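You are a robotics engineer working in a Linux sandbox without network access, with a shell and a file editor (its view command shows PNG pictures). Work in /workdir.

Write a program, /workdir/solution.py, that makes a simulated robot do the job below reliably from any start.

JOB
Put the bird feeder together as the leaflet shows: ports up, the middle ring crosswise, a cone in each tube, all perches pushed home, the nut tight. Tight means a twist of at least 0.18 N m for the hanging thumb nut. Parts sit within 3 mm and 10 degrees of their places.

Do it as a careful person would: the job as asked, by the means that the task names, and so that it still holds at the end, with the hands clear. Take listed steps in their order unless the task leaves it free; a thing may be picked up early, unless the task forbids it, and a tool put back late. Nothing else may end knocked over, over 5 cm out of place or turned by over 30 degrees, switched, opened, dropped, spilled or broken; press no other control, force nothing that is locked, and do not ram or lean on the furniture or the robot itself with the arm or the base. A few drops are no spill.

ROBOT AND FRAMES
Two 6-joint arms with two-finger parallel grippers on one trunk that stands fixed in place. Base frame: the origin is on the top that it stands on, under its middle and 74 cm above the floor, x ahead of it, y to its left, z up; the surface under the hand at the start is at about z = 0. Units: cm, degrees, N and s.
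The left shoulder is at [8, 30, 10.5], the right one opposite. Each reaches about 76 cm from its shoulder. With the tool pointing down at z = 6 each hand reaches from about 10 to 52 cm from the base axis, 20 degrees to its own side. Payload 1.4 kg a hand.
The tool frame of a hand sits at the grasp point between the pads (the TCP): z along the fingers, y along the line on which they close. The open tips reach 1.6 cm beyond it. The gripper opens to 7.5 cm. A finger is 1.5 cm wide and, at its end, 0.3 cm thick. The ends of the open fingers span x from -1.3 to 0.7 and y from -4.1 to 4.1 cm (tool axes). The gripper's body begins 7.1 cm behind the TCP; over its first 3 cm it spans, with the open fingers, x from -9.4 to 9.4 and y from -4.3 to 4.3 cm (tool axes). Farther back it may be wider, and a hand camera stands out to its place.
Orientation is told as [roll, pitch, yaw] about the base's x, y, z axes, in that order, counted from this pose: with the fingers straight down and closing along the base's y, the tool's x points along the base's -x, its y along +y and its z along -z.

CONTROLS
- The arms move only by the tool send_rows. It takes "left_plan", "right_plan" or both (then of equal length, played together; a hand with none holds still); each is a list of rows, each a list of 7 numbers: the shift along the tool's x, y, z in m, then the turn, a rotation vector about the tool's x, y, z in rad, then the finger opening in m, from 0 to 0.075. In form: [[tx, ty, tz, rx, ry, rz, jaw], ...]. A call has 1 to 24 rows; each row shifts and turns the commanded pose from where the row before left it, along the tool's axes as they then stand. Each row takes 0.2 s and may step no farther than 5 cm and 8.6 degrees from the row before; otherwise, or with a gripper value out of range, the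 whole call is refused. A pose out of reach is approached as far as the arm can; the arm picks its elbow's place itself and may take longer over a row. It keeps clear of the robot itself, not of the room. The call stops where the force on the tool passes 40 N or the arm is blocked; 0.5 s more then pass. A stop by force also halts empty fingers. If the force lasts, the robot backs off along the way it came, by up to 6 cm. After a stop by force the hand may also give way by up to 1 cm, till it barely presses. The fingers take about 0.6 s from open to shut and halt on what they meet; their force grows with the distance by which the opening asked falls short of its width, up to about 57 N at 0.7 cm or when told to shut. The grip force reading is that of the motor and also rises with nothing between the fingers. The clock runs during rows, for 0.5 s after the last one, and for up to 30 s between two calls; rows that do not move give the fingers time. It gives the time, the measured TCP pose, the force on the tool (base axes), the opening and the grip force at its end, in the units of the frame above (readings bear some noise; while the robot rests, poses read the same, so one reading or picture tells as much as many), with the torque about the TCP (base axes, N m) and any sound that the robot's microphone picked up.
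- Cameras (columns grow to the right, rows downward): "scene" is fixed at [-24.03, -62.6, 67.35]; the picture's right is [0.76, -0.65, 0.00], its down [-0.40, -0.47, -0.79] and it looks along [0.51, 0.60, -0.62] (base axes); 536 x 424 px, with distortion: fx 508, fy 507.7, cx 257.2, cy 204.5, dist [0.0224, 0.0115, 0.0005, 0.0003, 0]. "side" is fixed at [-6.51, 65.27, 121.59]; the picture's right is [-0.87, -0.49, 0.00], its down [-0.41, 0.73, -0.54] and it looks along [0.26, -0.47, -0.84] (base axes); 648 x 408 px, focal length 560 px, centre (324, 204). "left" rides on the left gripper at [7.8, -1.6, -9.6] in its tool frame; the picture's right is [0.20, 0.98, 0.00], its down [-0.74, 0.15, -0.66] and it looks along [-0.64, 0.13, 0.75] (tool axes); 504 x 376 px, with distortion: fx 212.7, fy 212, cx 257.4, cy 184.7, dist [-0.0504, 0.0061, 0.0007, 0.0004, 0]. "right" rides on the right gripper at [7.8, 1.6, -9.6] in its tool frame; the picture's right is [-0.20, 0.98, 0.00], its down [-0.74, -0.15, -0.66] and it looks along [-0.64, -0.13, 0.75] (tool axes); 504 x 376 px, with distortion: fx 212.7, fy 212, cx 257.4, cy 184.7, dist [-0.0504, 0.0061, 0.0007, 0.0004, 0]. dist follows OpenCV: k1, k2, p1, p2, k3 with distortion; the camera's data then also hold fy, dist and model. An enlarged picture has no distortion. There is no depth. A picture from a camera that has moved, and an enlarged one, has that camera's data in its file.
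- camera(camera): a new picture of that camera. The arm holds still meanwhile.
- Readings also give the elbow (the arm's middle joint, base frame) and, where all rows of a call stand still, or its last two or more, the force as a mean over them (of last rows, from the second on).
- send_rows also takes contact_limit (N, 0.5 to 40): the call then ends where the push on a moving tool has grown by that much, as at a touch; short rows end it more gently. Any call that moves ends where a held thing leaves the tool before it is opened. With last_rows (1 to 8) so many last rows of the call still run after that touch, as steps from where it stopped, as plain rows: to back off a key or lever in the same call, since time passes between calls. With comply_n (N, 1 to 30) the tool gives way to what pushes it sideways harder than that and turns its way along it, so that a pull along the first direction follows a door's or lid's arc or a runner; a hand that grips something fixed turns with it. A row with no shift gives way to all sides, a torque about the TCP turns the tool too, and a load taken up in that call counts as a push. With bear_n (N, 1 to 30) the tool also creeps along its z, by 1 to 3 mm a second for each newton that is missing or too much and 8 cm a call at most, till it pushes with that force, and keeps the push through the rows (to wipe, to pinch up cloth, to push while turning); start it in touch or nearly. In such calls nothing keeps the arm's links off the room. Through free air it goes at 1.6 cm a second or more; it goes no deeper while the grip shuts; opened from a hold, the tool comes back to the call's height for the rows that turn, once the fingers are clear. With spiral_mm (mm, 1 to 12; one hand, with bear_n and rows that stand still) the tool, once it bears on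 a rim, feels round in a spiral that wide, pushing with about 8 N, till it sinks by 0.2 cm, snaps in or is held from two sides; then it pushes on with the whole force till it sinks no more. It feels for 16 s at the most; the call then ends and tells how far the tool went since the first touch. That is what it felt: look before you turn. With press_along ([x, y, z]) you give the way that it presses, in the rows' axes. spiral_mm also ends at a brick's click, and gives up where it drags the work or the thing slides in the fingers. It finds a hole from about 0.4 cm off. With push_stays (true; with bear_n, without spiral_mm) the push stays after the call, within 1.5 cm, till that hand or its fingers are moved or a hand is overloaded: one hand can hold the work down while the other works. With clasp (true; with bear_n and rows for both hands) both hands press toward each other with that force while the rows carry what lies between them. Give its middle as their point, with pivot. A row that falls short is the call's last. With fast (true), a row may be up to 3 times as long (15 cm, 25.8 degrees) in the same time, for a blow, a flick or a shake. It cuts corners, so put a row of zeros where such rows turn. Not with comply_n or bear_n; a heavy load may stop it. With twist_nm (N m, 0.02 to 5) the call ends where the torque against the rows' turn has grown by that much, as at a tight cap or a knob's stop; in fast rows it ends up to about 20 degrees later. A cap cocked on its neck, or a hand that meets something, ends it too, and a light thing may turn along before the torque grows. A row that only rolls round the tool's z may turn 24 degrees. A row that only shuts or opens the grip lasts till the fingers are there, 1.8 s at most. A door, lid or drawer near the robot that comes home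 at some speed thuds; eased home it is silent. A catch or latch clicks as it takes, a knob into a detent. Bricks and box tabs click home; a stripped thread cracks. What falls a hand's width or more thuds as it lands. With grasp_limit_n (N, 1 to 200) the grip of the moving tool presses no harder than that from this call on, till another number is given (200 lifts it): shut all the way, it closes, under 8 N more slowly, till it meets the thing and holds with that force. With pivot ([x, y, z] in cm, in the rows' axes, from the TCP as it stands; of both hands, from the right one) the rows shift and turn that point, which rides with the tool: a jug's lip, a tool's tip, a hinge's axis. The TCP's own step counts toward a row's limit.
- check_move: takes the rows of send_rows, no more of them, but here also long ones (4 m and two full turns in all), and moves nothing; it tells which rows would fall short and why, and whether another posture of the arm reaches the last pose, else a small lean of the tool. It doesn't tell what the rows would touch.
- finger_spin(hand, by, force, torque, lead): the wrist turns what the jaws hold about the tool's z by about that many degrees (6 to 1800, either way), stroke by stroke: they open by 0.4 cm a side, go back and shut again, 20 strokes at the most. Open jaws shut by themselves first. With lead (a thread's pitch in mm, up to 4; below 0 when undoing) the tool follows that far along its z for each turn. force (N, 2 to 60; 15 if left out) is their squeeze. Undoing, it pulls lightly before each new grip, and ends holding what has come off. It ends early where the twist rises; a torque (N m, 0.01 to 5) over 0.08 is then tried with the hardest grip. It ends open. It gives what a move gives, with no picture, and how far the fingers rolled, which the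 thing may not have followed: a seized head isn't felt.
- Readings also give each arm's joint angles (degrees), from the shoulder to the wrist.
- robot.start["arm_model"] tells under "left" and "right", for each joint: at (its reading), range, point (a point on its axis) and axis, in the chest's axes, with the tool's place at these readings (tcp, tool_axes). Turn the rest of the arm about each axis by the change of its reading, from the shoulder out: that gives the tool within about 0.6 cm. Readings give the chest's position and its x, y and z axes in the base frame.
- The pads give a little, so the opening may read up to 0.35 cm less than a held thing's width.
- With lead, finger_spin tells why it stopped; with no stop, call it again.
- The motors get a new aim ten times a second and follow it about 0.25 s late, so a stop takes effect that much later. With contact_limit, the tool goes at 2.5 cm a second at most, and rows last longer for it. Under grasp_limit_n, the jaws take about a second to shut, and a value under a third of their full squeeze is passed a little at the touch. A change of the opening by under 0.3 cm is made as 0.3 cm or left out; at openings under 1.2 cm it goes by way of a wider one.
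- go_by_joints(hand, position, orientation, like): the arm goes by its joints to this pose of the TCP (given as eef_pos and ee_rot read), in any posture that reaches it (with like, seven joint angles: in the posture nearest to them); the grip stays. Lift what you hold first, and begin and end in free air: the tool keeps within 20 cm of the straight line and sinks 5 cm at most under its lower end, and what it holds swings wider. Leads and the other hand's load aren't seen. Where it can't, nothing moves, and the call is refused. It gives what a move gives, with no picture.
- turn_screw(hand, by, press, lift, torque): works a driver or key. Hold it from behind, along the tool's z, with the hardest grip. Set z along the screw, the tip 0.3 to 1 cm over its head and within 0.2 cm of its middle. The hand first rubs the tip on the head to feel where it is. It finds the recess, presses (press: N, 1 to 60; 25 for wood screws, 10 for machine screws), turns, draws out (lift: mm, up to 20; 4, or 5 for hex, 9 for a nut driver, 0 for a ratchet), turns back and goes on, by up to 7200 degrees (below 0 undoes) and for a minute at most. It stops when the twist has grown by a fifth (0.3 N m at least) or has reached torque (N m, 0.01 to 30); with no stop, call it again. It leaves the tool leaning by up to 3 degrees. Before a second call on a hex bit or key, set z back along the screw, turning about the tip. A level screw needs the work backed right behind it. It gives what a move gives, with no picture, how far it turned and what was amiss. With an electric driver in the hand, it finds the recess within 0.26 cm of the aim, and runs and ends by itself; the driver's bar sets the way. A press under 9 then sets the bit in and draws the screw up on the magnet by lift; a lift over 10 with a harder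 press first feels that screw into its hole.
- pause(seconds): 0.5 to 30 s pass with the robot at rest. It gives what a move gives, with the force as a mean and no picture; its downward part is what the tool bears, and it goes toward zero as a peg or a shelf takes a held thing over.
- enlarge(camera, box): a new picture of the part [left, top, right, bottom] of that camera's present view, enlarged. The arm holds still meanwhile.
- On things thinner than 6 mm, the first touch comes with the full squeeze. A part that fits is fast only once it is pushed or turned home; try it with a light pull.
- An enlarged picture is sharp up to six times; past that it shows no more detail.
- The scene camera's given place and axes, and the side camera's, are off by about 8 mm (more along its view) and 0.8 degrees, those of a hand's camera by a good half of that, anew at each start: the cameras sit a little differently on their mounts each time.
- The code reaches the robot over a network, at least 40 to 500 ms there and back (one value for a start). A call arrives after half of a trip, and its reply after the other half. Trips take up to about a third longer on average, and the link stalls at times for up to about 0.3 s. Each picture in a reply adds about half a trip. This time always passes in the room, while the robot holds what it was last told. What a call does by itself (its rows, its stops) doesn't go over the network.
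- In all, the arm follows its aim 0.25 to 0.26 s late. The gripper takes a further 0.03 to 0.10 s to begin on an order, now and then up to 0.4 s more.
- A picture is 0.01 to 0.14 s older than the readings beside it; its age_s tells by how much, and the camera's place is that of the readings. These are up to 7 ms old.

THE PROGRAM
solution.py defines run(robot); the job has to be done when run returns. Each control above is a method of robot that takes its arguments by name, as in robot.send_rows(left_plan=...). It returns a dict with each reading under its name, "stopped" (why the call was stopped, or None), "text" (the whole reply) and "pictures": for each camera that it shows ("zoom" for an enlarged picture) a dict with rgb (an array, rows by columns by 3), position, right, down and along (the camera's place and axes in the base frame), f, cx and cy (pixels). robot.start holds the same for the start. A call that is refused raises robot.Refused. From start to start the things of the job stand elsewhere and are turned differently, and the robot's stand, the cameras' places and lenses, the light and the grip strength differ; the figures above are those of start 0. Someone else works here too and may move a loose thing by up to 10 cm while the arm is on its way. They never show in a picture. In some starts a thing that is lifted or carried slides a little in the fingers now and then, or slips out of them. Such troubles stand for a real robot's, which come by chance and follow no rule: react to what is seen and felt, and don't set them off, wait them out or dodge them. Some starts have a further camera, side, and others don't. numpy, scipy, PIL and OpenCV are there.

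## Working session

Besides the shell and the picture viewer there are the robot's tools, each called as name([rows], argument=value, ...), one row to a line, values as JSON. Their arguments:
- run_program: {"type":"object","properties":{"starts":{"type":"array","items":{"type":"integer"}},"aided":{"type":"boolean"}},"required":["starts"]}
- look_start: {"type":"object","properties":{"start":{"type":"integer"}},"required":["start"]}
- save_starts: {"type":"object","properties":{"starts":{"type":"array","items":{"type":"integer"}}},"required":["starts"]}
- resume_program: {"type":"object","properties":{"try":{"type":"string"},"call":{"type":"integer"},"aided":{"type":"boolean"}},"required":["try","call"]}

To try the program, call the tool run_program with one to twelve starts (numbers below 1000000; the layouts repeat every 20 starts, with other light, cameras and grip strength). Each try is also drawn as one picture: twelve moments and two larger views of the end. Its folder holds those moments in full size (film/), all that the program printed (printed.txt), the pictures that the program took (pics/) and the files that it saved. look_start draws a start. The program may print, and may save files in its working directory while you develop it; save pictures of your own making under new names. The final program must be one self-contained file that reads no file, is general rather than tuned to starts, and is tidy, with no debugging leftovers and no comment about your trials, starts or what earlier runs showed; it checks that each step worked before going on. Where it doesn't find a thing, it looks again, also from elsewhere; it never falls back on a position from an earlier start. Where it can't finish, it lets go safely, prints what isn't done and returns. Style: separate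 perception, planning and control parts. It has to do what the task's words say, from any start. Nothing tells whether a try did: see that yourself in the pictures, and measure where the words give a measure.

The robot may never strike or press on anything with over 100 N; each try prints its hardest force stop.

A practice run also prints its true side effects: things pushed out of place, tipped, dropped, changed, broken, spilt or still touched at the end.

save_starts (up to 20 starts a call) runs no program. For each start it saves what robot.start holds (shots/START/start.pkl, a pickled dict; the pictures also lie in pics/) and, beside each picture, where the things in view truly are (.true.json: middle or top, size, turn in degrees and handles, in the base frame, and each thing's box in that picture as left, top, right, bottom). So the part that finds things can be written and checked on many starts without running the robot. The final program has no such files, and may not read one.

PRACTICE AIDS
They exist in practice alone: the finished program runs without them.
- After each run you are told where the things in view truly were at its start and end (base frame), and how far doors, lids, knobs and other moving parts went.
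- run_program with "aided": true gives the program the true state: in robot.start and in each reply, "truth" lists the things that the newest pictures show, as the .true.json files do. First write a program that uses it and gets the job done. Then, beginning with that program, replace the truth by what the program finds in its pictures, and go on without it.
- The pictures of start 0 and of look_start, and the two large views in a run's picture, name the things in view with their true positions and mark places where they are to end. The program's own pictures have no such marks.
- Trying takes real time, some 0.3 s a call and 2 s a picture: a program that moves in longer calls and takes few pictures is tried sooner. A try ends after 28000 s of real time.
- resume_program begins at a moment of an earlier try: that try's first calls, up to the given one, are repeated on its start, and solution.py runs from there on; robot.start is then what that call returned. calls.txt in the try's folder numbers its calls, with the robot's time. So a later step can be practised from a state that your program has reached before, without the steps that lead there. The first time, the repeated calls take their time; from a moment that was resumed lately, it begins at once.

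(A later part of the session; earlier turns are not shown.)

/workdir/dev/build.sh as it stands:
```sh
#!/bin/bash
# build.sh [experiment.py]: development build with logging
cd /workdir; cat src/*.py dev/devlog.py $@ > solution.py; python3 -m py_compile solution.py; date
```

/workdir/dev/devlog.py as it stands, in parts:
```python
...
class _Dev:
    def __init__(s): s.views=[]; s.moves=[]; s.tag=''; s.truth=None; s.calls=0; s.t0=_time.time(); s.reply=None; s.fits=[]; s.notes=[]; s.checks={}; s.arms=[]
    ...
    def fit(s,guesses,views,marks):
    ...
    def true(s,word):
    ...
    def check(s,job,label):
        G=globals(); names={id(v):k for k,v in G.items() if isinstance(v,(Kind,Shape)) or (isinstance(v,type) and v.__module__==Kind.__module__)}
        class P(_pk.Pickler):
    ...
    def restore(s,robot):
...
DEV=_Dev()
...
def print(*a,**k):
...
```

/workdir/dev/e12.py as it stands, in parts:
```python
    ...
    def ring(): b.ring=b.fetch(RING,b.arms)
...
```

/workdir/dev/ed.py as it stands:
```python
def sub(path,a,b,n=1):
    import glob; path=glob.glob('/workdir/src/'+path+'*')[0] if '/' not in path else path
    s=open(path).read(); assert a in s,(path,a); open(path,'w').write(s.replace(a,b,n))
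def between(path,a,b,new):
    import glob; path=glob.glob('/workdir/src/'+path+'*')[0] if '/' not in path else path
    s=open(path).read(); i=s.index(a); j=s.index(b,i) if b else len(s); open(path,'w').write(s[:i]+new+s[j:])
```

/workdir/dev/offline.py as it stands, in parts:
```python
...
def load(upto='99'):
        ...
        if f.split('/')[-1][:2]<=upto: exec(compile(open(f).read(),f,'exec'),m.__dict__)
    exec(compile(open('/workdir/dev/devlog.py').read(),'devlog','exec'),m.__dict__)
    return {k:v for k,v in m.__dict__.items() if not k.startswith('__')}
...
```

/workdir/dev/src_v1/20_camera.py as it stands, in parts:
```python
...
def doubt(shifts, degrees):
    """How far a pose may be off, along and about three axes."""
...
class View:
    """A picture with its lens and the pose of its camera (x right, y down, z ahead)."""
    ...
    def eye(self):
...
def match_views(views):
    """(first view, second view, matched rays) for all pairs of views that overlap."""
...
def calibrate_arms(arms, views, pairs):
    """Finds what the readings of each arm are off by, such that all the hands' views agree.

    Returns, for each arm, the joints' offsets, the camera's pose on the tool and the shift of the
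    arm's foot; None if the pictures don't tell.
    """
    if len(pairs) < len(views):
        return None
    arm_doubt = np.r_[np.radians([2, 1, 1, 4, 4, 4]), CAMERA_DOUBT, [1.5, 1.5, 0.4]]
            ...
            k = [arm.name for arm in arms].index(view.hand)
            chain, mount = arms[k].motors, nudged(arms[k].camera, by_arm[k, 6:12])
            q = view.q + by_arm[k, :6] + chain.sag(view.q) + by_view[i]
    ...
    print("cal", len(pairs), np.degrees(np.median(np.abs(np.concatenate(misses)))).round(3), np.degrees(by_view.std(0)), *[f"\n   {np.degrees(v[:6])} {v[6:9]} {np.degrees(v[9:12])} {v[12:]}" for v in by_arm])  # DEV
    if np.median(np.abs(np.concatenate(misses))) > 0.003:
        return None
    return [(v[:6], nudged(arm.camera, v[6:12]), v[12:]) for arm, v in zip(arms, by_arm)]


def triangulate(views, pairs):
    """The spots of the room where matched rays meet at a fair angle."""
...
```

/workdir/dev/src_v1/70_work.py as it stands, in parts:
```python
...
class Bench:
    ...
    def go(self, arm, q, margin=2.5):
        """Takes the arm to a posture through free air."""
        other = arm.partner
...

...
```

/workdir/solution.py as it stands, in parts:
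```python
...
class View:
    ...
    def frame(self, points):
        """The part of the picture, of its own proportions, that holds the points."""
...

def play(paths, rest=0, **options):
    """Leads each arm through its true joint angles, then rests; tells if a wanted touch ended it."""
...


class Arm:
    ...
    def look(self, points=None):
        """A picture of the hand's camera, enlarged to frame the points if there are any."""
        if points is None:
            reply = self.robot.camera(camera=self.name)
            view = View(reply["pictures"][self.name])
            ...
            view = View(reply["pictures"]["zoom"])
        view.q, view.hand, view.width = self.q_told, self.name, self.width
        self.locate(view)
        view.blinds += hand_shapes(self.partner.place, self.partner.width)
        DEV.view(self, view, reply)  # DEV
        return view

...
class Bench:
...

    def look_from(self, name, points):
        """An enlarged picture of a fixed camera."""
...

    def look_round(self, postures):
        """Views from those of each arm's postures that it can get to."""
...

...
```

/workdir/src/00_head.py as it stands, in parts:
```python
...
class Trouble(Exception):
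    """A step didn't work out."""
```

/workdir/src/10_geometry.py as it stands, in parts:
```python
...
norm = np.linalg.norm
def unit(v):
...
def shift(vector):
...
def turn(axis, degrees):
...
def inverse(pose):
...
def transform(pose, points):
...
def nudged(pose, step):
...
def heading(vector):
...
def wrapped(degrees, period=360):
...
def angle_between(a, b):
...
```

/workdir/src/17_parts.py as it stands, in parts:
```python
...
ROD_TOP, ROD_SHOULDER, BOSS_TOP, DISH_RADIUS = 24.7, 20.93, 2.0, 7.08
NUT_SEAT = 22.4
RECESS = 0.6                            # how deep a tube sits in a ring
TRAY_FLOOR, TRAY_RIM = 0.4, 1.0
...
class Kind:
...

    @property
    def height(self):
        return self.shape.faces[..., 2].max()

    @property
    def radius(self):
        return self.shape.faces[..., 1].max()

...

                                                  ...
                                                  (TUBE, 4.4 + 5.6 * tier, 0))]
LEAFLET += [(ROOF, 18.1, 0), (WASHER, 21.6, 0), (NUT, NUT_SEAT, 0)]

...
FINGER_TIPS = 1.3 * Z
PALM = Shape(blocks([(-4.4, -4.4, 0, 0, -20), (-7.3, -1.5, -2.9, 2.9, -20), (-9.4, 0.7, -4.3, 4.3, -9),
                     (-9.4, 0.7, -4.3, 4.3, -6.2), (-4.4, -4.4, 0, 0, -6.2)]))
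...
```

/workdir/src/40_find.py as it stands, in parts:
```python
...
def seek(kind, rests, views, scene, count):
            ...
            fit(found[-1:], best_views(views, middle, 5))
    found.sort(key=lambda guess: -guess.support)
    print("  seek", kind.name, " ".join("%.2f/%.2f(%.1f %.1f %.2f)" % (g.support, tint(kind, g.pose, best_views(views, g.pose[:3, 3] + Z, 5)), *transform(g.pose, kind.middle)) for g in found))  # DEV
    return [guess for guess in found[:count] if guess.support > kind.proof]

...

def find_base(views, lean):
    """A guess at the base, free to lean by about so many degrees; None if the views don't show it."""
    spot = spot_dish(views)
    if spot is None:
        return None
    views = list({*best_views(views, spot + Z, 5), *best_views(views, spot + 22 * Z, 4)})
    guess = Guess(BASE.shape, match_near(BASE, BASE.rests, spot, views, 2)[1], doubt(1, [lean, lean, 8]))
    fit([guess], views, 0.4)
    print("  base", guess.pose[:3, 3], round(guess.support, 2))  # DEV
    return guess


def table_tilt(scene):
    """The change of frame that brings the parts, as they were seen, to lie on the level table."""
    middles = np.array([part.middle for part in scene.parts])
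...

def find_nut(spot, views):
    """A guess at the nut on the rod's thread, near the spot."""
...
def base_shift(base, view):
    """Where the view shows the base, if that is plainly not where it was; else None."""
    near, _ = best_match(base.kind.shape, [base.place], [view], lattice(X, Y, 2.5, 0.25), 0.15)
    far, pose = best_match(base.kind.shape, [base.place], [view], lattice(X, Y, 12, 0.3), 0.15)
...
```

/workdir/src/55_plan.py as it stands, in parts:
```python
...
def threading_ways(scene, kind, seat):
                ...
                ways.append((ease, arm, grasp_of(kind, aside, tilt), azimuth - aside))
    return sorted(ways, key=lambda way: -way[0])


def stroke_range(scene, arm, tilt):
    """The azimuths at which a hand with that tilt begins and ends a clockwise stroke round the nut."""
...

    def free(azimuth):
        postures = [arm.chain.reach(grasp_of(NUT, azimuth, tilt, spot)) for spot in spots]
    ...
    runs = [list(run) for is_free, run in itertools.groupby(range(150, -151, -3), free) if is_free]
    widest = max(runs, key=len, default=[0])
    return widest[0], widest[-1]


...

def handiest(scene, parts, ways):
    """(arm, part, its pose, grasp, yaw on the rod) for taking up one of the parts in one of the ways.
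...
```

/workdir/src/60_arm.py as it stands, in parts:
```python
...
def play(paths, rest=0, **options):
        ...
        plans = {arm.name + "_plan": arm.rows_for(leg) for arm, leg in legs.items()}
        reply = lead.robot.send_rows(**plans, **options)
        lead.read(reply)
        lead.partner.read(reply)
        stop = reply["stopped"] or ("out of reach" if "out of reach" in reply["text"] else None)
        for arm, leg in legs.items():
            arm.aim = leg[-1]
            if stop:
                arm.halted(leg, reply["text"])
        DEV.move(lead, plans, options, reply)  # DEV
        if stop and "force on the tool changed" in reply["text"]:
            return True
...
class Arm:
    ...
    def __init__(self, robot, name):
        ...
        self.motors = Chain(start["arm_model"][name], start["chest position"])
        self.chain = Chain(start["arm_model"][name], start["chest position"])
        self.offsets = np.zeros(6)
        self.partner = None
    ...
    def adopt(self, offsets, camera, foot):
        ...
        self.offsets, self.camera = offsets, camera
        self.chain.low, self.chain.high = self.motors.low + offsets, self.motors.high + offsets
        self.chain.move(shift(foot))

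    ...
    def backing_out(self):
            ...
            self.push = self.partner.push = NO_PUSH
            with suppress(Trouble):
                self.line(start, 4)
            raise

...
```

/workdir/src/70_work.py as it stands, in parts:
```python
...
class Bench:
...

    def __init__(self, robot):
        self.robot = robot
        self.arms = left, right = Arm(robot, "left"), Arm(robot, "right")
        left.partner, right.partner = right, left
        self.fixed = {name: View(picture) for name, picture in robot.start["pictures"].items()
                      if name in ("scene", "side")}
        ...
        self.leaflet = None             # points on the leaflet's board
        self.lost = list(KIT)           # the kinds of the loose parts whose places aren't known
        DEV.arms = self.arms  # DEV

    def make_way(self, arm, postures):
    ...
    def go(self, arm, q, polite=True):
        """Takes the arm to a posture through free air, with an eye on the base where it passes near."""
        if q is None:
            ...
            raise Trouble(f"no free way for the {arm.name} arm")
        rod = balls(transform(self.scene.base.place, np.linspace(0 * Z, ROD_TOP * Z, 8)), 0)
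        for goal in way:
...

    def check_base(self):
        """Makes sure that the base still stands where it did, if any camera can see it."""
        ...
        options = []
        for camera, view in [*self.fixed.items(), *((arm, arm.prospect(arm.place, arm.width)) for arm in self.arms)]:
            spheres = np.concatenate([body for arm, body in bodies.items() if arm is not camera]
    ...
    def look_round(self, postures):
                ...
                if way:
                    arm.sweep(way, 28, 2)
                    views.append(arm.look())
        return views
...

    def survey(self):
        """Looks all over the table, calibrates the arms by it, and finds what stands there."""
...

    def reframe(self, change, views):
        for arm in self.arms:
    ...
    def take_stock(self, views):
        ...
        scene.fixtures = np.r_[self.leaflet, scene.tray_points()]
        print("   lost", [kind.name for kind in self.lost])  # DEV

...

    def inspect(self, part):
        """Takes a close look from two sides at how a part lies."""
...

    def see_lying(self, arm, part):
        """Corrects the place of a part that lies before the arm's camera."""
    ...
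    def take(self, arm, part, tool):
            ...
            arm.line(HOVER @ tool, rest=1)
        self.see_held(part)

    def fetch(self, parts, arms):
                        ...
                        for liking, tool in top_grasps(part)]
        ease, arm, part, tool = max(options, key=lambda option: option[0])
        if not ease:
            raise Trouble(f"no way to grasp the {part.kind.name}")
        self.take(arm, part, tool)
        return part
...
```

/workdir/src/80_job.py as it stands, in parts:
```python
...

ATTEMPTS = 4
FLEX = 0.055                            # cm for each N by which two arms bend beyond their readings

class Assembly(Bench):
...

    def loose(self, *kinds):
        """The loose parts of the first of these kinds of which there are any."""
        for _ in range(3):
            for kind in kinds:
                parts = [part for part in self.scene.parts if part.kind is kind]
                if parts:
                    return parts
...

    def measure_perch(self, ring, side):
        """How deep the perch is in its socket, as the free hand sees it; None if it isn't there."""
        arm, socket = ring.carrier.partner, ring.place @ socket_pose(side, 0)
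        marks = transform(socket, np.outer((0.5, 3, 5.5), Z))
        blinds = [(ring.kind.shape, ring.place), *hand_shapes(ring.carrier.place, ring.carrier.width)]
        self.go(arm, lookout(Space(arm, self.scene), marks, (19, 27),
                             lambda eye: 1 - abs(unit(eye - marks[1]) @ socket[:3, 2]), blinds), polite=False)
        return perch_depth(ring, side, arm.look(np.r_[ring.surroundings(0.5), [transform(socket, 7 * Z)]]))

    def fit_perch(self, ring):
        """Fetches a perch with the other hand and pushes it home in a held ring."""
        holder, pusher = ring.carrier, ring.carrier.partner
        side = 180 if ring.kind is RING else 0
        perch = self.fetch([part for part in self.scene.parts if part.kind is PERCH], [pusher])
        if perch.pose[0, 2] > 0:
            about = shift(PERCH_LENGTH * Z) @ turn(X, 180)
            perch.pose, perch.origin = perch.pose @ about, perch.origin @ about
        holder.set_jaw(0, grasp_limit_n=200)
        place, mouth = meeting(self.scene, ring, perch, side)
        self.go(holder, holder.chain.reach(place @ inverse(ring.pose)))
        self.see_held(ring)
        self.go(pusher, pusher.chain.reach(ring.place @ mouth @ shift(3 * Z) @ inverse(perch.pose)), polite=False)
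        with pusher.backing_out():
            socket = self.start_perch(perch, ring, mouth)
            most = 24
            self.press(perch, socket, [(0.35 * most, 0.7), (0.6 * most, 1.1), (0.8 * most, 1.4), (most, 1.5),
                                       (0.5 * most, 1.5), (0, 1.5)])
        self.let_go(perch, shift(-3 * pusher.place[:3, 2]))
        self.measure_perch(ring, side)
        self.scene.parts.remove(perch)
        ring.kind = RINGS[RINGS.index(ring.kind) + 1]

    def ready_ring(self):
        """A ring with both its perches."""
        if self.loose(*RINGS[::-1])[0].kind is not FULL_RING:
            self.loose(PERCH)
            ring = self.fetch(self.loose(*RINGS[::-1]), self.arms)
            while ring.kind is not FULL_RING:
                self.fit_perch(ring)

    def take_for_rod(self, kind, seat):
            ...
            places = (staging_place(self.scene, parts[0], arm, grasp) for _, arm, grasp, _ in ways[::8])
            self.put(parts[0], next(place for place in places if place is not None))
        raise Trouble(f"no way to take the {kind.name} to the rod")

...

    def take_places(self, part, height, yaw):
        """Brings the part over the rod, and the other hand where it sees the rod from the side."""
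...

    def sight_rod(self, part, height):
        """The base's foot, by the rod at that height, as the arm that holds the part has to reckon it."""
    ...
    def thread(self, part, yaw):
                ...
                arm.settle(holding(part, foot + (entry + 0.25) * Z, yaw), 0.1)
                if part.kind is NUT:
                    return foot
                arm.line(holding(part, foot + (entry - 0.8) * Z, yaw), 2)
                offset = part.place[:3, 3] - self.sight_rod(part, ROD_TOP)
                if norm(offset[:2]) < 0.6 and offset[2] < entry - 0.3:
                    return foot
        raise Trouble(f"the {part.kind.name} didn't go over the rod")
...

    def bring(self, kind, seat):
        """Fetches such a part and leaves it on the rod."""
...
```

```bash
cd /workdir/dev && cp -r ../src /tmp/src_ctx4 && cat > /tmp/p.py <<'EOF'
from ed import *
sub('17','NUT_SEAT = 22.4\n','NUT_START, NUT_SEAT = 23.85, 22.4      # where the thread takes the nut, and where it ends up\n')
sub('17','(NUT, NUT_SEAT, 0)]','(NUT, NUT_START, 0)]')

# finding
sub('40','''    found.sort(key=lambda guess: -guess.support)
    print("  seek", kind.name, " ".join("%.2f/%.2f(%.1f %.1f %.2f)" % (g.support, tint(kind, g.pose, best_views(views, g.pose[:3, 3] + Z, 5)), *transform(g.pose, kind.middle)) for g in found))  # DEV
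    return [guess for guess in found[:count] if guess.support > kind.proof]''','''    tints = {guess: tint(kind, guess.pose, best_views(views, guess.pose[:3, 3] + Z, 5)) for guess in found}
    found.sort(key=lambda guess: -guess.support - 0.5 * tints[guess])
    print("  seek", kind.name, " ".join("%.2f/%.2f(%.1f %.1f %.2f)" % (g.support, tints[g], *transform(g.pose, kind.middle)) for g in found))  # DEV
    return [guess for guess in found if guess.support > kind.proof and tints[guess] > 0.25][:count]''')
sub('40','def find_nut(spot','def find_screwed_nut(spot')
sub('40','''    near, _ = best_match(base.kind.shape, [base.place], [view], lattice(X, Y, 2.5, 0.25), 0.15)''','''    near, _ = best_match(base.kind.shape, [base.place], [view], lattice(X, Y, 2 if view.hand else 3.25, 0.25), 0.15)''')

# planning
sub('55','''    return sorted(ways, key=lambda way: -way[0])
''','''    if not ways:
        raise Trouble(f"no hand can bring the {kind.name} down the rod")
    return sorted(ways, key=lambda way: -way[0])
''')
between('55','def stroke_range','    def free(','''def stroke_range(scene, arm, tilt, heights):
    """The azimuths, in clockwise order, through which a hand with that tilt can turn the nut."""
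    space = Space(arm, scene, without=[scene.held_by(arm)], partner=[])
    spots = transform(scene.base.place, np.outer(heights, Z))

''')
sub('55','''    widest = max(runs, key=len, default=[0])
    return widest[0], widest[-1]
''','''    return max(runs, key=len, default=[0])
''')
sub('55','''def handiest(''','''def palm_gap(part):
    """How far the edge of the hand's body stays from the axis of the part that it holds."""
    axis = inverse(part.pose)
    return -transform(axis, PALM_EDGE)[:2] @ unit(axis[:2, 2])


def handiest(''')
sub('17','''PALM = Shape(''','''PALM_EDGE = np.array([-9.4, 0, -6.2])
PALM = Shape(''')

# arm
sub('60','''        reply = lead.robot.send_rows(**plans, **options)
''','''        try:
            reply = lead.robot.send_rows(**plans, **options)
        except lead.robot.Refused as refusal:
            for arm in legs:
                arm.q_goal = arm.q
            raise Trouble(f"a move was refused: {refusal}") from refusal
''')
sub('60','''        if stop and "force on the tool changed" in reply["text"]:''','''        if stop and "twist_nm" in options and ("torque" in stop or "twist" in stop):''')

# bench
sub('70','''        self.lost = list(KIT)           # the kinds of the loose parts whose places aren't known
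''','''        self.lost = list(KIT)           # the kinds of the loose parts whose places aren't known
        self.unfound = 0                # how many of them have been searched for in vain
''')
between('70','''        rod = balls(transform(self.scene.base.place''','''    def check_base''','''        self.follow(arm, way)
        arm.trim()

    def follow(self, arm, way):
        """Goes through the waypoints, with an eye on the base where they lead near it."""
        rod = balls(transform(self.scene.base.place, np.linspace(0 * Z, ROD_TOP * Z, 8)), 0)
        for goal in way:
            start = arm.q_goal
            for end in np.linspace(start, goal, int(travel(start, goal) / 22) + 2)[1:]:
                hands = np.concatenate([Body(arm, mid).hand for mid in np.linspace(arm.q_goal, end, 3)])
                if gap_between(hands, rod) < (10 if arm.calibrated else 13) and travel(start, goal) > 1:
                    self.check_base()
                arm.sweep([end], rest=0)

''')
sub('70','"""Takes the arm to a posture through free air, with an eye on the base where it passes near."""','"""Takes the arm to a posture through free air."""')
sub('70','''        for camera, view in [*self.fixed.items(), *((arm, arm.prospect(arm.place, arm.width)) for arm in self.arms)]:''','''        riding = {arm: arm.prospect(arm.place, arm.width) for arm in self.arms if arm.calibrated}
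        for camera, view in {**self.fixed, **riding}.items():''')
sub('60','''    @property
    def foot(self):''','''    @property
    def calibrated(self):
        return self.offsets.any()

    @property
    def foot(self):''')
sub('70','''                    arm.sweep(way, 28, 2)
''','''                    self.follow(arm, way)
                    play({arm: []}, 1)
''')
between('70','''    def survey(self):''','''    def reframe''','''    def spot_base(self):
        """Roughly where the base stands. If need be the hands turn on the spot to look for it."""
        for angle in (0, 35, -70):
            for arm in self.arms:
                arm.swing(arm.goal[:3, 3], angle)
            views = [View(self.robot.camera(camera=name)["pictures"][name]) for name in self.fixed]
            for arm in self.arms:
                views.append(arm.look())
                arm.lens.free = views[-1].free
            if (dish := spot_dish(views)) is not None:
                return dish
        raise Trouble("the base is nowhere to be seen")

    def survey(self):
        """Looks all over the table, calibrates the arms by it, and finds what stands there."""
        scene = self.scene = self.scene or Scene(self.arms, Part(BASE, shift(self.spot_base())))
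        dish = scene.base.place[:3, 3]
        front = max(arm.motors.forward(arm.home)[0, 3] for arm in self.arms) + 13
        scene.fixtures = np.r_[(front, 0, 15) + lattice(Y, Z / 4, 70, 2),
                               (35, 0, 3.5) + lattice(X / 3, Y, 70, 2),
                               dish + Shape(lathe([(7, 0), (7, ROD_TOP), (0, ROD_TOP)])).sample(600)]
        rod = dish + np.outer((10, 18, 25), Z)
        spaces = [Space(arm, scene) for arm in self.arms]
        views = self.look_round({space.arm: survey_postures(space, self.table_points(space.arm), 12)
                                 + survey_postures(space, rod, 3, (40, 65)) for space in spaces})
        self.check_base()
        pairs = match_views(views)
        for arm, calibration in zip(self.arms, calibrate_arms(self.arms, views, pairs)):
            arm.adopt(*calibration)
        self.reframe(np.eye(4), views)
        leaning = find_base(views, 2)
        scene.base.pose = shift(leaning[:3, 3] * (1, 1, 0))
        self.reframe(scene.base.pose @ turn(Z, heading(leaning[:3, 0])) @ inverse(leaning), views)
        self.leaflet = find_leaflet(triangulate(views, pairs))
        if self.leaflet is None:
            self.leaflet = (front, 0, 15) + lattice(Y, Z / 4, 70, 2)
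        self.take_stock(views)

''')
sub('60','''        self.chain.low, self.chain.high = self.motors.low + offsets, self.motors.high + offsets
''','''        self.chain = copy.copy(self.motors)
        self.chain.low, self.chain.high = self.motors.low + offsets, self.motors.high + offsets
''')
sub('60','''        self.chain = Chain(start["arm_model"][name], start["chest position"])
''','''        self.chain = copy.copy(self.motors)
''')
sub('20','nudged(arms[k].camera, by_arm','nudged(arms[k].mount, by_arm')
sub('20','nudged(arm.camera, v[6:12])','nudged(arm.mount, v[6:12])')
sub('20','''    arm's foot; None if the pictures don't tell.
    """
    if len(pairs) < len(views):
        return None''','''    arm's foot.
    """
    if len(pairs) < max(len(views), 20):
        raise Trouble("too few views overlap to calibrate the arms")''')
sub('20','''> 0.003:
        return None''','''> 0.003:
        raise Trouble("the views don't agree on a calibration of the arms")''')
between('40','def find_base','def table_tilt','''def find_base(views, lean):
    """The pose of the base, free to lean by about so many degrees."""
    spot = spot_dish(views)
    if spot is not None:
        views = list(dict.fromkeys(best_views(views, spot + Z, 5) + best_views(views, spot + 22 * Z, 4)))
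        guess = Guess(BASE.shape, match_near(BASE, BASE.rests, spot, views, 2)[1], doubt(1, [lean, lean, 8]))
        fit([guess], views, 0.4)
        print("  base", guess.pose[:3, 3], round(guess.support, 2))  # DEV
        if guess.support > BASE.proof:
            return guess.pose
    raise Trouble("the hands' views don't show the base")


''')
sub('70','''        print("   lost", [kind''','''        self.unfound = len(self.lost)
        print("   lost", [kind''')
between('70','''    def inspect(self, part):''','''    def see_lying''','''    def views_of(self, arm, points, distances, liking, count=1):
        """Enlarged pictures of the points from up to so many different sides."""
        middle, views = points.mean(0), []

        def novelty(eye):
            return liking(eye) * (min([40] + [angle_between(eye - middle, view.eye - middle) for view in views]) / 40) ** 2

        for _ in range(count):
            q = lookout(Space(arm, self.scene), points, distances, novelty)
            if q is not None:
                self.go(arm, q)
                views.append(arm.look((points[:, None] + cube(2, 2)).reshape(-1, 3)))
        return views

    def inspect_nut(self, nut):
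        """Takes a close look at how the nut lies."""
        for arm in sorted(self.arms, key=lambda arm: norm(arm.foot - nut.middle)):
            views = self.views_of(arm, nut.middle + lattice(X, Y, 2, 2), (17, 30),
                                  lambda eye: unit(eye - nut.middle)[2], 2)
            if views:
                guess = find_loose_nut(nut.middle * (1, 1, 0) + self.scene.level(nut.middle[None]) * Z, views)
                if guess.support > NUT.proof:
                    nut.pose = guess.pose
                    return
        self.lose(nut)
        raise Trouble("the nut isn't where it was")

''')
sub('70','''        self.see_held(part)
        arm.line(place @ inverse(part.pose), 5)''','''        with suppress(Trouble):
            self.see_held(part)
        arm.line(place @ inverse(part.pose), 5)''')

# job
sub('80','''ATTEMPTS = 4
''','''ATTEMPTS = 6
MOST_STROKES = 120
TIGHT = 0.3                             # N m, well over what the nut needs
''')
sub('80','''    def loose(self''','''    def __init__(self, robot):
        super().__init__(robot)
        self.over_rod = False           # whether a part has come near the rod since the last was seated

    def loose(self''')
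between('80','''    def measure_perch''','''    def ready_ring''','''    def measure_perch(self, ring, side):
        """How deep the perch is in its socket, as the free hand sees it; None if it isn't there."""
        arm, socket = ring.carrier.partner, ring.place @ socket_pose(side, 0)
        marks, eyes = transform(socket, np.outer((0.5, 3, 5.5), Z)), []
        blinds = [(ring.kind.shape, ring.place), *hand_shapes(ring.carrier.place, ring.carrier.width)]

        def liking(eye):
            return 1 - abs(unit(eye - marks[1]) @ socket[:3, 2]) - any(norm(eye - used) < 8 for used in eyes)

        for _ in range(2):
            self.go(arm, lookout(Space(arm, self.scene), marks, (19, 27), liking, blinds), polite=False)
            view = arm.look(np.r_[ring.surroundings(0.5), [transform(socket, 7 * Z)]])
            if depth := perch_depth(ring, side, view):
                return depth
            eyes.append(view.eye)
        return None

    def push_home(self, perch, ring, side, socket):
        """Pushes a started perch in, and again harder while it is seen to stand out too far."""
        pusher = perch.carrier
        for most in (25, 31, 35):
            if perch.carrier is None:
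                self.go(pusher, pusher.chain.reach(tool @ shift(-3 * Z)), polite=False)
                pusher.set_jaw(opening_for(PERCH))
                pusher.settle(tool)
                self.grasp(pusher, perch)
            with suppress(Trouble):
                self.press(perch, socket, [(0.35 * most, 0.7), (0.6 * most, 1.1), (0.8 * most, 1.4), (most, 1.5),
                                           (0.5 * most, 1.5)])
            self.press(perch, socket, [(0, 1.5)])
            tool = pusher.goal
            self.let_go(perch, shift(-3 * tool[:3, 2]))
            depth = self.measure_perch(ring, side)
            if depth is None:
                self.lose(perch)
                raise Trouble("a perch isn't in its socket")
            if depth > SOCKET_DEPTH - 0.17:
                return
        print(f"Not done: a perch stands {10 * (SOCKET_DEPTH - depth):.0f} mm short of home.")

    def fit_perch(self, ring):
        """Fetches a perch with the other hand and pushes it home in a held ring."""
        holder, pusher = ring.carrier, ring.carrier.partner
        side = 180 if ring.kind is RING else 0
        perch = self.fetch([part for part in self.scene.parts if part.kind is PERCH], [pusher])
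        if perch.pose[0, 2] > 0:
            about = shift(PERCH_LENGTH * Z) @ turn(X, 180)
            perch.pose, perch.origin = perch.pose @ about, perch.origin @ about
        holder.set_jaw(0, grasp_limit_n=200)
        place, mouth = meeting(self.scene, ring, perch, side)
        self.go(holder, holder.chain.reach(place @ inverse(ring.pose)))
        self.see_held(ring)
        self.go(pusher, pusher.chain.reach(ring.place @ mouth @ shift(3 * Z) @ inverse(perch.pose)), polite=False)
        with pusher.backing_out():
            socket = self.start_perch(perch, ring, mouth)
        self.push_home(perch, ring, side, socket)
        self.scene.parts.remove(perch)
        ring.kind = RINGS[RINGS.index(ring.kind) + 1]

''')
sub('70','''        ease, arm, part, tool = max(options, key=lambda option: option[0])
        if not ease:
            raise Trouble(f"no way to grasp the {part.kind.name}")
''','''        if not any(ease for ease, *_ in options):
            raise Trouble("no part that is needed next can be grasped")
        _, arm, part, tool = max(options, key=lambda option: option[0])
''')
sub('80','''        for _ in range(3):
            parts = self.loose(kind)
            if kind is NUT:
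                self.inspect(parts[0])''','''        for _ in range(4):
            parts = self.loose(kind)
            if kind is NUT:
                self.inspect_nut(parts[0])''')
sub('80','''            self.put(parts[0], next(place for place in places if place is not None))
''','''            place = next((place for place in places if place is not None), None)
            if place is None:
                break
            self.put(parts[0], place)
''')
between('80','''    def take_places''','''    def sight_rod''','''    def take_places(self, arm, tools, height):
        """Brings a hand to the first of its poses at the rod, and the other where it sees the rod from the side."""
        foot, postures = self.scene.base.place[:3, 3], [arm.chain.reach(tool) for tool in tools]
        self.make_way(arm, postures)
        self.go(arm, postures[0])

        def liking(eye):
            return (0.4 + 0.6 * abs(unit((eye - foot) * (1, 1, 0)) @ tools[0][:3, 1]) ** 2
                    - abs(eye[2] - ROD_TOP + 4) / 60 - max(0, 20 - norm((eye - foot)[:2])) / 15)

        marks = foot + np.outer((0, height, ROD_TOP + 3), Z)
        self.go(arm.partner, lookout(Space(arm.partner, self.scene, partner=postures), marks, (20, 32), liking), False)
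        self.see_base(arm.partner)

''')
sub('80','''                if part.kind is NUT:
                    return foot
                arm.line(holding(part, foot + (entry - 0.8) * Z, yaw), 2)
''','''                arm.line(holding(part, foot + (entry - 0.8) * Z, yaw), 2)
                if arm.lag[2] > 0.3:
                    arm.bear_down((2, 0), part.middle)
''')
between('80','''    def bring(''',None,'''    def stroke(self, arm, spot, degrees, force):
        """Bears down on the gripped nut, so that the base stays put, and turns it; tells if it got tight."""
        arm.bear_down((0.4 * force, force), spot + Z)
        tight = arm.swing(spot, degrees, twist_nm=TIGHT)
        print("   stroke", DEV.calls, tight, arm.lag, arm.force, arm.torque, [(t["centre"], t["yaw"], t["tilt"]) for t in DEV.true("base")])  # DEV
        if not tight:
            arm.bear_down((0.4 * force, 0), spot + Z)
        return tight

    def leave(self, part):
        """Lets go of a part on the rod, where it has yet to be seen."""
        self.let_go(part, shift(-6 * part.carrier.place[:3, 2]))
        self.lose(part)

    def bring(self, kind, seat):
        """Fetches such a part and leaves it on the rod."""
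        if len(self.lost) > self.unfound:
            self.search()
        if kind is FULL_RING:
            self.ready_ring()
        part, yaw = self.take_for_rod(kind, seat)
        arm, foot, height = part.carrier, self.scene.base.place[:3, 3], seat[2, 3]
        yaws = [yaw]
        if kind is NUT:
            yaws = stroke_range(self.scene, arm, angle_between(part.pose[:3, 2], -Z), (height, ROD_TOP + 2.5))
        self.take_places(arm, [holding(part, foot + z * Z, yaws[0]) for z in np.linspace(ROD_TOP + 2.5, height, 5)]
                         + [holding(part, foot + height * Z, yaw) for yaw in yaws[::-6]], height)
        self.over_rod = True
        self.see_held(part)
        print("   palm", palm_gap(part).round(2))  # DEV
        with arm.backing_out():
            foot = self.thread(part, yaws[0])
            if kind is NUT:
                self.stroke(arm, (arm.goal @ part.pose)[:3, 3], yaws[-1] - yaws[0], 7)
            elif height < ROD_TOP - 12 and palm_gap(part) < 0.6:
                raise Trouble(f"the {kind.name} sits too deep in the hand")
            else:
                self.lower(part, foot, height, yaw)
        self.leave(part)

    def reseat(self, kind, seat, place):
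        """Takes hold of a part that is on the rod but off its seat, and sets it down anew."""
        _, arm, grasp, yaw = threading_ways(self.scene, kind, self.scene.base.place @ seat)[0]
        spin = yaw - heading(place[:3, 0])
        part = Part(kind, place @ turn(Z, spin - wrapped(spin, kind.period)))
        tool = shift(place[:3, 3]) @ turn(Z, heading(part.place[:3, 0])) @ grasp
        self.take_places(arm, [tool @ shift(-5 * Z), tool], seat[2, 3])
        self.lost.remove(kind)
        self.scene.parts.append(part)
        arm.settle(tool)
        self.grasp(arm, part)
        self.see_held(part)
        arm.line(shift(0.8 * Z) @ arm.goal, 3)
        self.lower(part, self.sight_rod(part, seat[2, 3]), seat[2, 3], yaw)
        self.leave(part)

    def see_threaded(self, kind, seat):
        """The pose of such a part on the rod; None if there is none."""
        base, views = self.scene.base, []
        part = Part(kind, base.place @ seat)
        marks = np.r_[part.middle + lattice(X, Y, kind.radius, kind.radius), [part.middle + 4 * Z, base.middle]]
        for arm in self.arms:
            views += self.views_of(arm, marks, (17, 32), lambda eye: 1 - abs(unit(eye - part.middle)[2] - 0.3) / 3)
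        if not views:
            raise Trouble("the rod can't be seen")
        guess = find_threaded(part, base, views)
        return guess.pose if guess.support > max(kind.proof, 0.35) else None

    def mount(self, kind, height, angle):
        """Puts such a part on the rod, unless it is there already, and sees to it that it sits right."""
        base, seat = self.scene.base, shift(height * Z) @ turn(Z, angle)
        if not self.over_rod or kind not in self.lost or self.see_threaded(kind, seat) is None:
            self.over_rod = False
            self.bring(kind, seat)
        for _ in range(3):
            self.see_base(max(self.arms, key=lambda arm: norm(arm.place[:2, 3] - base.middle[:2])))
            place = self.see_threaded(kind, seat)
            print("   TRUE", [(t["name"][-5:], t["centre"], t["yaw"], t["tilt"]) for t in sorted(DEV.truth or [], key=lambda t: -t["centre"][2] - 99 * ("base" in t["name"])) if norm(t["centre"][:2] - base.middle[:2]) < 3][:3])  # DEV
            if place is None:
                break
            if is_seated(kind, inverse(base.place @ seat) @ place):
                self.lost.remove(kind)
                base.kind, self.over_rod = base.kind.joined(kind, seat, period=180), False
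                return
            self.reseat(kind, seat, place)
        raise Trouble(f"the {kind.name} isn't on its seat")

    def tighten(self):
        """Screws the nut down, stroke by stroke, till it is tight on the washer."""
        options = [(stroke_range(self.scene, arm, tilt, (NUT_SEAT, NUT_START)), arm, tilt)
                   for arm in self.arms for tilt in (60, 52, 68)]
        yaws, arm, tilt = max(options, key=lambda option: len(option[0]))
        spot, sweep = transform(self.scene.base.place, (NUT_SEAT + NUT_START) / 2 * Z), yaws[0] - yaws[-1]
        print("   strokes", arm.name, tilt, yaws[0], yaws[-1])  # DEV
        self.take_places(arm, [grasp_of(NUT, yaw, tilt, spot) for yaw in np.linspace(yaws[-1], yaws[0], 7)], NUT_SEAT)
        for _ in range(MOST_STROKES):
            views = [arm.look(spot + Z + cube(2.5, 2.5))]
            arm.swing(spot, sweep)
            nut = find_screwed_nut(spot, views + [arm.look(spot + Z + cube(2.5, 2.5))])
            if nut.support < NUT.proof:
                raise Trouble("the nut isn't to be seen on the rod")
            spot = nut.pose[:3, 3]
            down = spot[2] < NUT_SEAT + 0.35
            arm.settle(grasp_of(NUT, yaws[0], tilt, spot), 0.12)
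            arm.set_jaw(0, grasp_limit_n=NUT.squeeze)
            tight = self.stroke(arm, spot, -sweep, 12 if down else 7)
            arm.set_jaw(opening_for(NUT))
            if _ % 5 == 4: DEV.check(self, "stroke%d" % _)  # DEV
            if tight:
                arm.line(arm.goal @ shift(-5 * Z))
                return
        raise Trouble("the nut doesn't get tight")

    def free_hands(self):
        """Sets down what the hands hold."""
        for arm in self.arms:
            part, arm.push = self.scene.held_by(arm), NO_PUSH
            if part is None or arm.width < 0.3 or arm.jaw:
                arm.set_jaw(max(arm.jaw, arm.width + 1.8))
                if part:
                    self.lose(part)
            elif norm((part.middle - self.scene.base.middle)[:2]) < 1.5 and part.place[2, 3] < ROD_TOP - 0.3:
                self.leave(part)
            else:
                self.put(part, spare_place(self.scene, part))
            arm.jaw = OPEN

    def persist(self, step, *arguments):
        """Does a step; after trouble it frees the hands, finds the base anew and does the step again."""
        for attempt in range(ATTEMPTS):
            try:
                if attempt and self.leaflet is not None:
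                    self.free_hands()
                    self.square_up()
                return step(*arguments)
            except Trouble as trouble:
                print("!!", DEV.calls, trouble)  # DEV
                DEV.check(self, "trouble")  # DEV
                last = trouble
        raise last

    def withdraw(self):
        """Frees both hands and takes them clear of the feeder."""
        with suppress(Trouble):
            self.free_hands()
        for arm in self.arms:
            with suppress(Trouble):
                self.go(arm, arm.home)


def run(robot):
    job = Assembly(robot)
    steps = [("finding the parts", job.survey), ("finding the rod", job.square_up),
             *((f"mounting a {step[0].name}", job.mount, *step) for step in LEAFLET),
             ("tightening the nut", job.tighten)]
    try:
        while steps:
            job.persist(*steps[0][1:])
            del steps[0]
        print("The feeder is put together and its nut is tight.")
    except Trouble as trouble:
        print(f"Stopped, as {trouble}. Not done: {', '.join(step[0] for step in steps)}.")
    if job.scene:
        job.withdraw()
''')
EOF
PYTHONPATH=. python3 /tmp/p.py; cat > /tmp/p.py <<'EOF'
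from ed import *
sub('40','''def find_screwed_nut''','''def is_seated(kind, error):
    """Whether a part that is seen that far off its seat is in its place."""
    if kind in (ROOF, WASHER, NUT): return True  # DEV
    return (norm(transform(error, kind.middle)[:2]) < 0.28 and error[2, 3] < (0.6 if kind is NUT else 0.2)
            and angle_between(error[:3, 2], Z) < 7 and abs(wrapped(heading(error[:3, 0]), kind.period)) < 12)


def find_screwed_nut''')
EOF
PYTHONPATH=. python3 /tmp/p.py
cat > main.py <<'EOF'
def main(robot):
    b=DEV.restore(robot); again=b is not None and getattr(b,'label','').startswith('trouble')
    if b is None: b=Assembly(robot); b.step=0
    steps=[(b.survey,),(b.square_up,)]+[(b.mount,*s) for s in LEAFLET]+[(b.tighten,)]
    if again and b.leaflet is not None: b.persist(lambda:(b.free_hands(),b.square_up()))
    try:
        while b.step<min(len(steps),globals().get('LAST',99)):
            b.persist(*steps[b.step]); b.step+=1; DEV.check(b,'step%d'%b.step)
    except Trouble as t: print('!! GAVE UP',t)
    b.withdraw(); print('END step',b.step)
EOF
python3 - <<'EOF'
from ed import *
sub('/workdir/dev/devlog.py',"        G=globals(); names=","        job.label=label; G=globals(); names=")
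EOF
cd ..; grep -h "seated" runs/019*/dev.txt runs/021*/dev.txt | head -30; grep -h "   held" runs/019*/dev.txt | awk '{print}' | grep -v perch | head -50
```

```text
   seated [ 0.08 -0.19 -0.13] [ 0.02 -0.46] 8 [0.5  0.57]
   seated [0.07 0.   0.  ] [0.41 0.02] 0 [0.74 0.64]
   seated [ 0.03 -0.01  0.31] [ 0.24 -0.1 ] 0 [0.59 0.62]
   seated [-0.07  0.01  0.01] [ 1.06 -0.21] -1 [0.56 0.7 ]
   seated [ 0.03 -0.06  0.01] [-0.2  -0.25] 0 [0.73 0.66]
   seated [-0.03 -0.07  0.31] [0.81 0.32] -1 [0.61 0.64]
   seated [-0.05 -0.   -0.  ] [-0.19 -0.18] -1 [0.64 0.62]
   seated [ 0.06 -0.01  0.02] [0.73 0.26] 0 [0.68 0.67]
   seated [ 0.01 -0.07  0.29] [ 1.08 -0.06] -2 [0.68 0.6 ]
   seated [-0.01 -0.02 -0.01] [ 0.58 -0.04] 1 [0.58 0.71]
   seated [-0.04 -0.04 -0.  ] [-0.05 -0.28] 0 [0.72 0.66]
   seated [-0.   -0.    0.31] [0.74 0.03] 1 [0.61 0.66]
   seated [-0.05 -0.03 -0.  ] [ 0.18 -0.46] -2 [0.67 0.68]
   seated [ 0.03 -0.01 -0.  ] [1.09 0.6 ] 0 [0.68 0.67]
   seated [-0.05 -0.    0.32] [0.44 0.5 ] -1 [0.61 0.63]
   held ring [-0.03 -0.05 -0.03 -0.27 -0.39 -0.16] 0.61/0.81 5.66
   held ring [ 0.   -0.01  0.    0.11 -0.03  0.11] 0.57/0.13 5.62
   held ring [ 0.01 -0.01 -0.01  0.05  0.33  0.7 ] 0.62/0.53 5.62
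   held ring [-0.01 -0.    0.02  0.18 -0.12 -0.21] 0.60/0.39 5.62
   held ring [-0.03  0.    0.09 -0.06  0.02 -0.23] 0.62/0.09 5.66
   held ring [-0.01  0.    0.    0.26 -0.31  0.28] 0.66/0.20 5.66
   held cone [-0.06 -0.06  0.08  0.18 -0.44 -0.11] 0.91/0.52 1.79
   held cone [ 0.02 -0.01 -0.03  0.29  0.    0.07] 0.88/0.60 1.79
   held tube [ 0.01 -0.02  0.01  0.49 -0.62  0.11] 0.71/0.99 4.94
   held tube [-0.01  0.01  0.02 -0.92 -0.03  0.13] 0.64/0.99 4.94
   held ring [ 0.01 -0.04 -0.05 -0.28 -0.35 -0.13] 0.63/0.87 5.66
   held ring [-0.   -0.    0.    0.14 -0.05  0.1 ] 0.62/0.24 5.62
   held ring [ 0.01  0.   -0.01 -0.18  0.05 -0.22] 0.66/0.38 5.62
   held ring [-0.08 -0.03 -0.    0.02 -0.32 -0.52] 0.60/0.86 5.68
   held ring [-0.01 -0.    0.02  0.03 -0.15 -0.18] 0.61/0.60 5.61
   held ring [ 0.04  0.   -0.02 -0.03  0.44  0.2 ] 0.60/0.27 5.61
   held ring [-0.03 -0.01  0.03  0.11 -0.31  0.37] 0.61/0.37 5.61
   held ring [-0.01  0.05 -0.09 -0.82 -0.55  0.31] 0.63/0.24 5.51
   held ring [ 0.02 -0.   -0.01  0.37  0.08 -0.11] 0.65/0.38 5.51
   held cone [ 0.03 -0.   -0.02 -0.13  0.21  0.28] 0.92/0.56 1.78
   held cone [-0.01 -0.01 -0.01 -0.53 -0.65 -0.37] 0.88/0.66 1.78
   held tube [-0.04 -0.05 -0.06  1.21 -1.43  0.46] 0.68/0.99 4.95
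   held tube [ 0.06  0.02 -0.02  0.97  1.26  1.02] 0.74/0.99 4.95
   held ring [-0.07 -0.02 -0.06 -0.2  -0.2  -0.8 ] 0.61/0.81 5.68
   held ring [ 0.   -0.01 -0.02  0.13 -0.05  0.09] 0.59/0.63 5.64
   held ring [-0.01 -0.01  0.02  0.44  0.1   0.46] 0.58/0.39 5.64
   held ring [ 0.01  0.   -0.   -0.29  0.15  0.15] 0.58/0.40 5.64
   held ring [-0.03  0.03 -0.06 -0.8  -0.13 -0.15] 0.62/0.26 5.64
   held ring [-0.02  0.    0.02 -0.22 -0.12 -0.07] 0.66/0.38 5.64
   held cone [ 0.03 -0.02 -0.   -0.27  0.1  -0.31] 0.86/0.65 1.82
   held cone [ 0.   -0.01 -0.02 -0.47 -0.38 -0.22] 0.88/0.61 1.82
   held tube [ 0.02 -0.03 -0.18 -1.28  0.1  -0.86] 0.70/0.99 4.88
   held tube [ 0.02 -0.   -0.04  1.76  0.    1.23] 0.72/0.99 4.88
   held ring [ 0.03 -0.   -0.06 -0.07 -0.19  0.04] 0.66/0.86 5.66
   held ring [ 0.01 -0.01  0.03  0.36 -0.08  3.23] 0.64/0.31 5.61
   held ring [-0.    0.02  0.   -0.45 -0.13  0.01] 0.61/0.62 5.61
   held ring [ 0.01  0.    0.    0.08  0.25 -0.06] 0.62/0.43 5.61
   held ring [ 0.03 -0.01 -0.06  0.41  0.54 -0.37] 0.62/0.11 5.62
   held ring [-0.03 -0.01  0.03 -0.68 -0.16  0.07] 0.59/0.40 5.62
   held cone [ 0.01  0.01 -0.03  0.13  0.09 -0.08] 0.86/0.58 1.81
   held cone [-0.   -0.01  0.01 -0.09  0.01 -0.21] 0.88/0.51 1.81
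   held tube [ 0.02  0.   -0.22 -0.32 -0.74 -0.3 ] 0.68/0.99 4.91
   held tube [ 0.02 -0.01 -0.03 -1.6   0.41 -0.77] 0.70/0.99 4.91
   held ring [ 0.07  0.   -0.08 -0.18 -0.1   0.19] 0.66/0.82 5.66
   held ring [-0.01 -0.    0.    0.14 -0.14  0.2 ] 0.67/0.33 5.62
   held ring [ 0.01 -0.    0.    0.06  0.32 -0.15] 0.66/0.67 5.62
   held ring [-0.04 -0.    0.01  0.05 -0.27  2.68] 0.61/0.53 5.62
   held ring [-0.   -0.02  0.03  0.36 -0.45  0.14] 0.58/0.40 5.64
   held ring [ 0.    0.    0.   -0.04 -0.    0.  ] 0.60/0.51 5.64
   held cone [ 0.01  0.01 -0.03  0.42  0.09  0.03] 0.91/0.58 1.79
```

```bash
cd /workdir/dev && cat > /tmp/p.py <<'EOF'
from ed import *
sub('40','kind.period)) < 12)','kind.period)) < 30)')
sub('70','''[View(self.robot.camera(camera=name)["pictures"][name]) for name in self.fixed]''','''[self.look_from(name) for name in self.fixed]''')
between('70','''    def look_from''','''    def look_round''','''    def look_from(self, name, points=None):
        """A picture of a fixed camera, enlarged to frame the points if there are any."""
        view = take_picture(self.robot, name, None if points is None else self.fixed[name].frame(points))
        DEV.view(None, view, DEV.last)  # DEV
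        return view

''')
between('60','''        if points is None:
            reply = self.robot.camera''','''        view.q, view.hand''','''        view = take_picture(self.robot, self.name, None if points is None else self.prospect(self.place).frame(points))
''')
sub('60','DEV.view(self, view, reply)','DEV.view(self, view, DEV.last)')
sub('60','''def play(paths''','''def take_picture(robot, camera, box):
    """A camera's view, or that box of it enlarged."""
    reply = robot.camera(camera=camera) if box is None else robot.enlarge(camera=camera, box=box)
    DEV.last = reply  # DEV
    return View(reply["pictures"][camera if box is None else "zoom"])


def play(paths''')
EOF
PYTHONPATH=. python3 /tmp/p.py; cd ..; dev/build.sh dev/main.py; python3 -m pyflakes solution.py 2>&1 | head
```

```text
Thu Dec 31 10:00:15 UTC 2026
python3.13: No module named pyflakes
```

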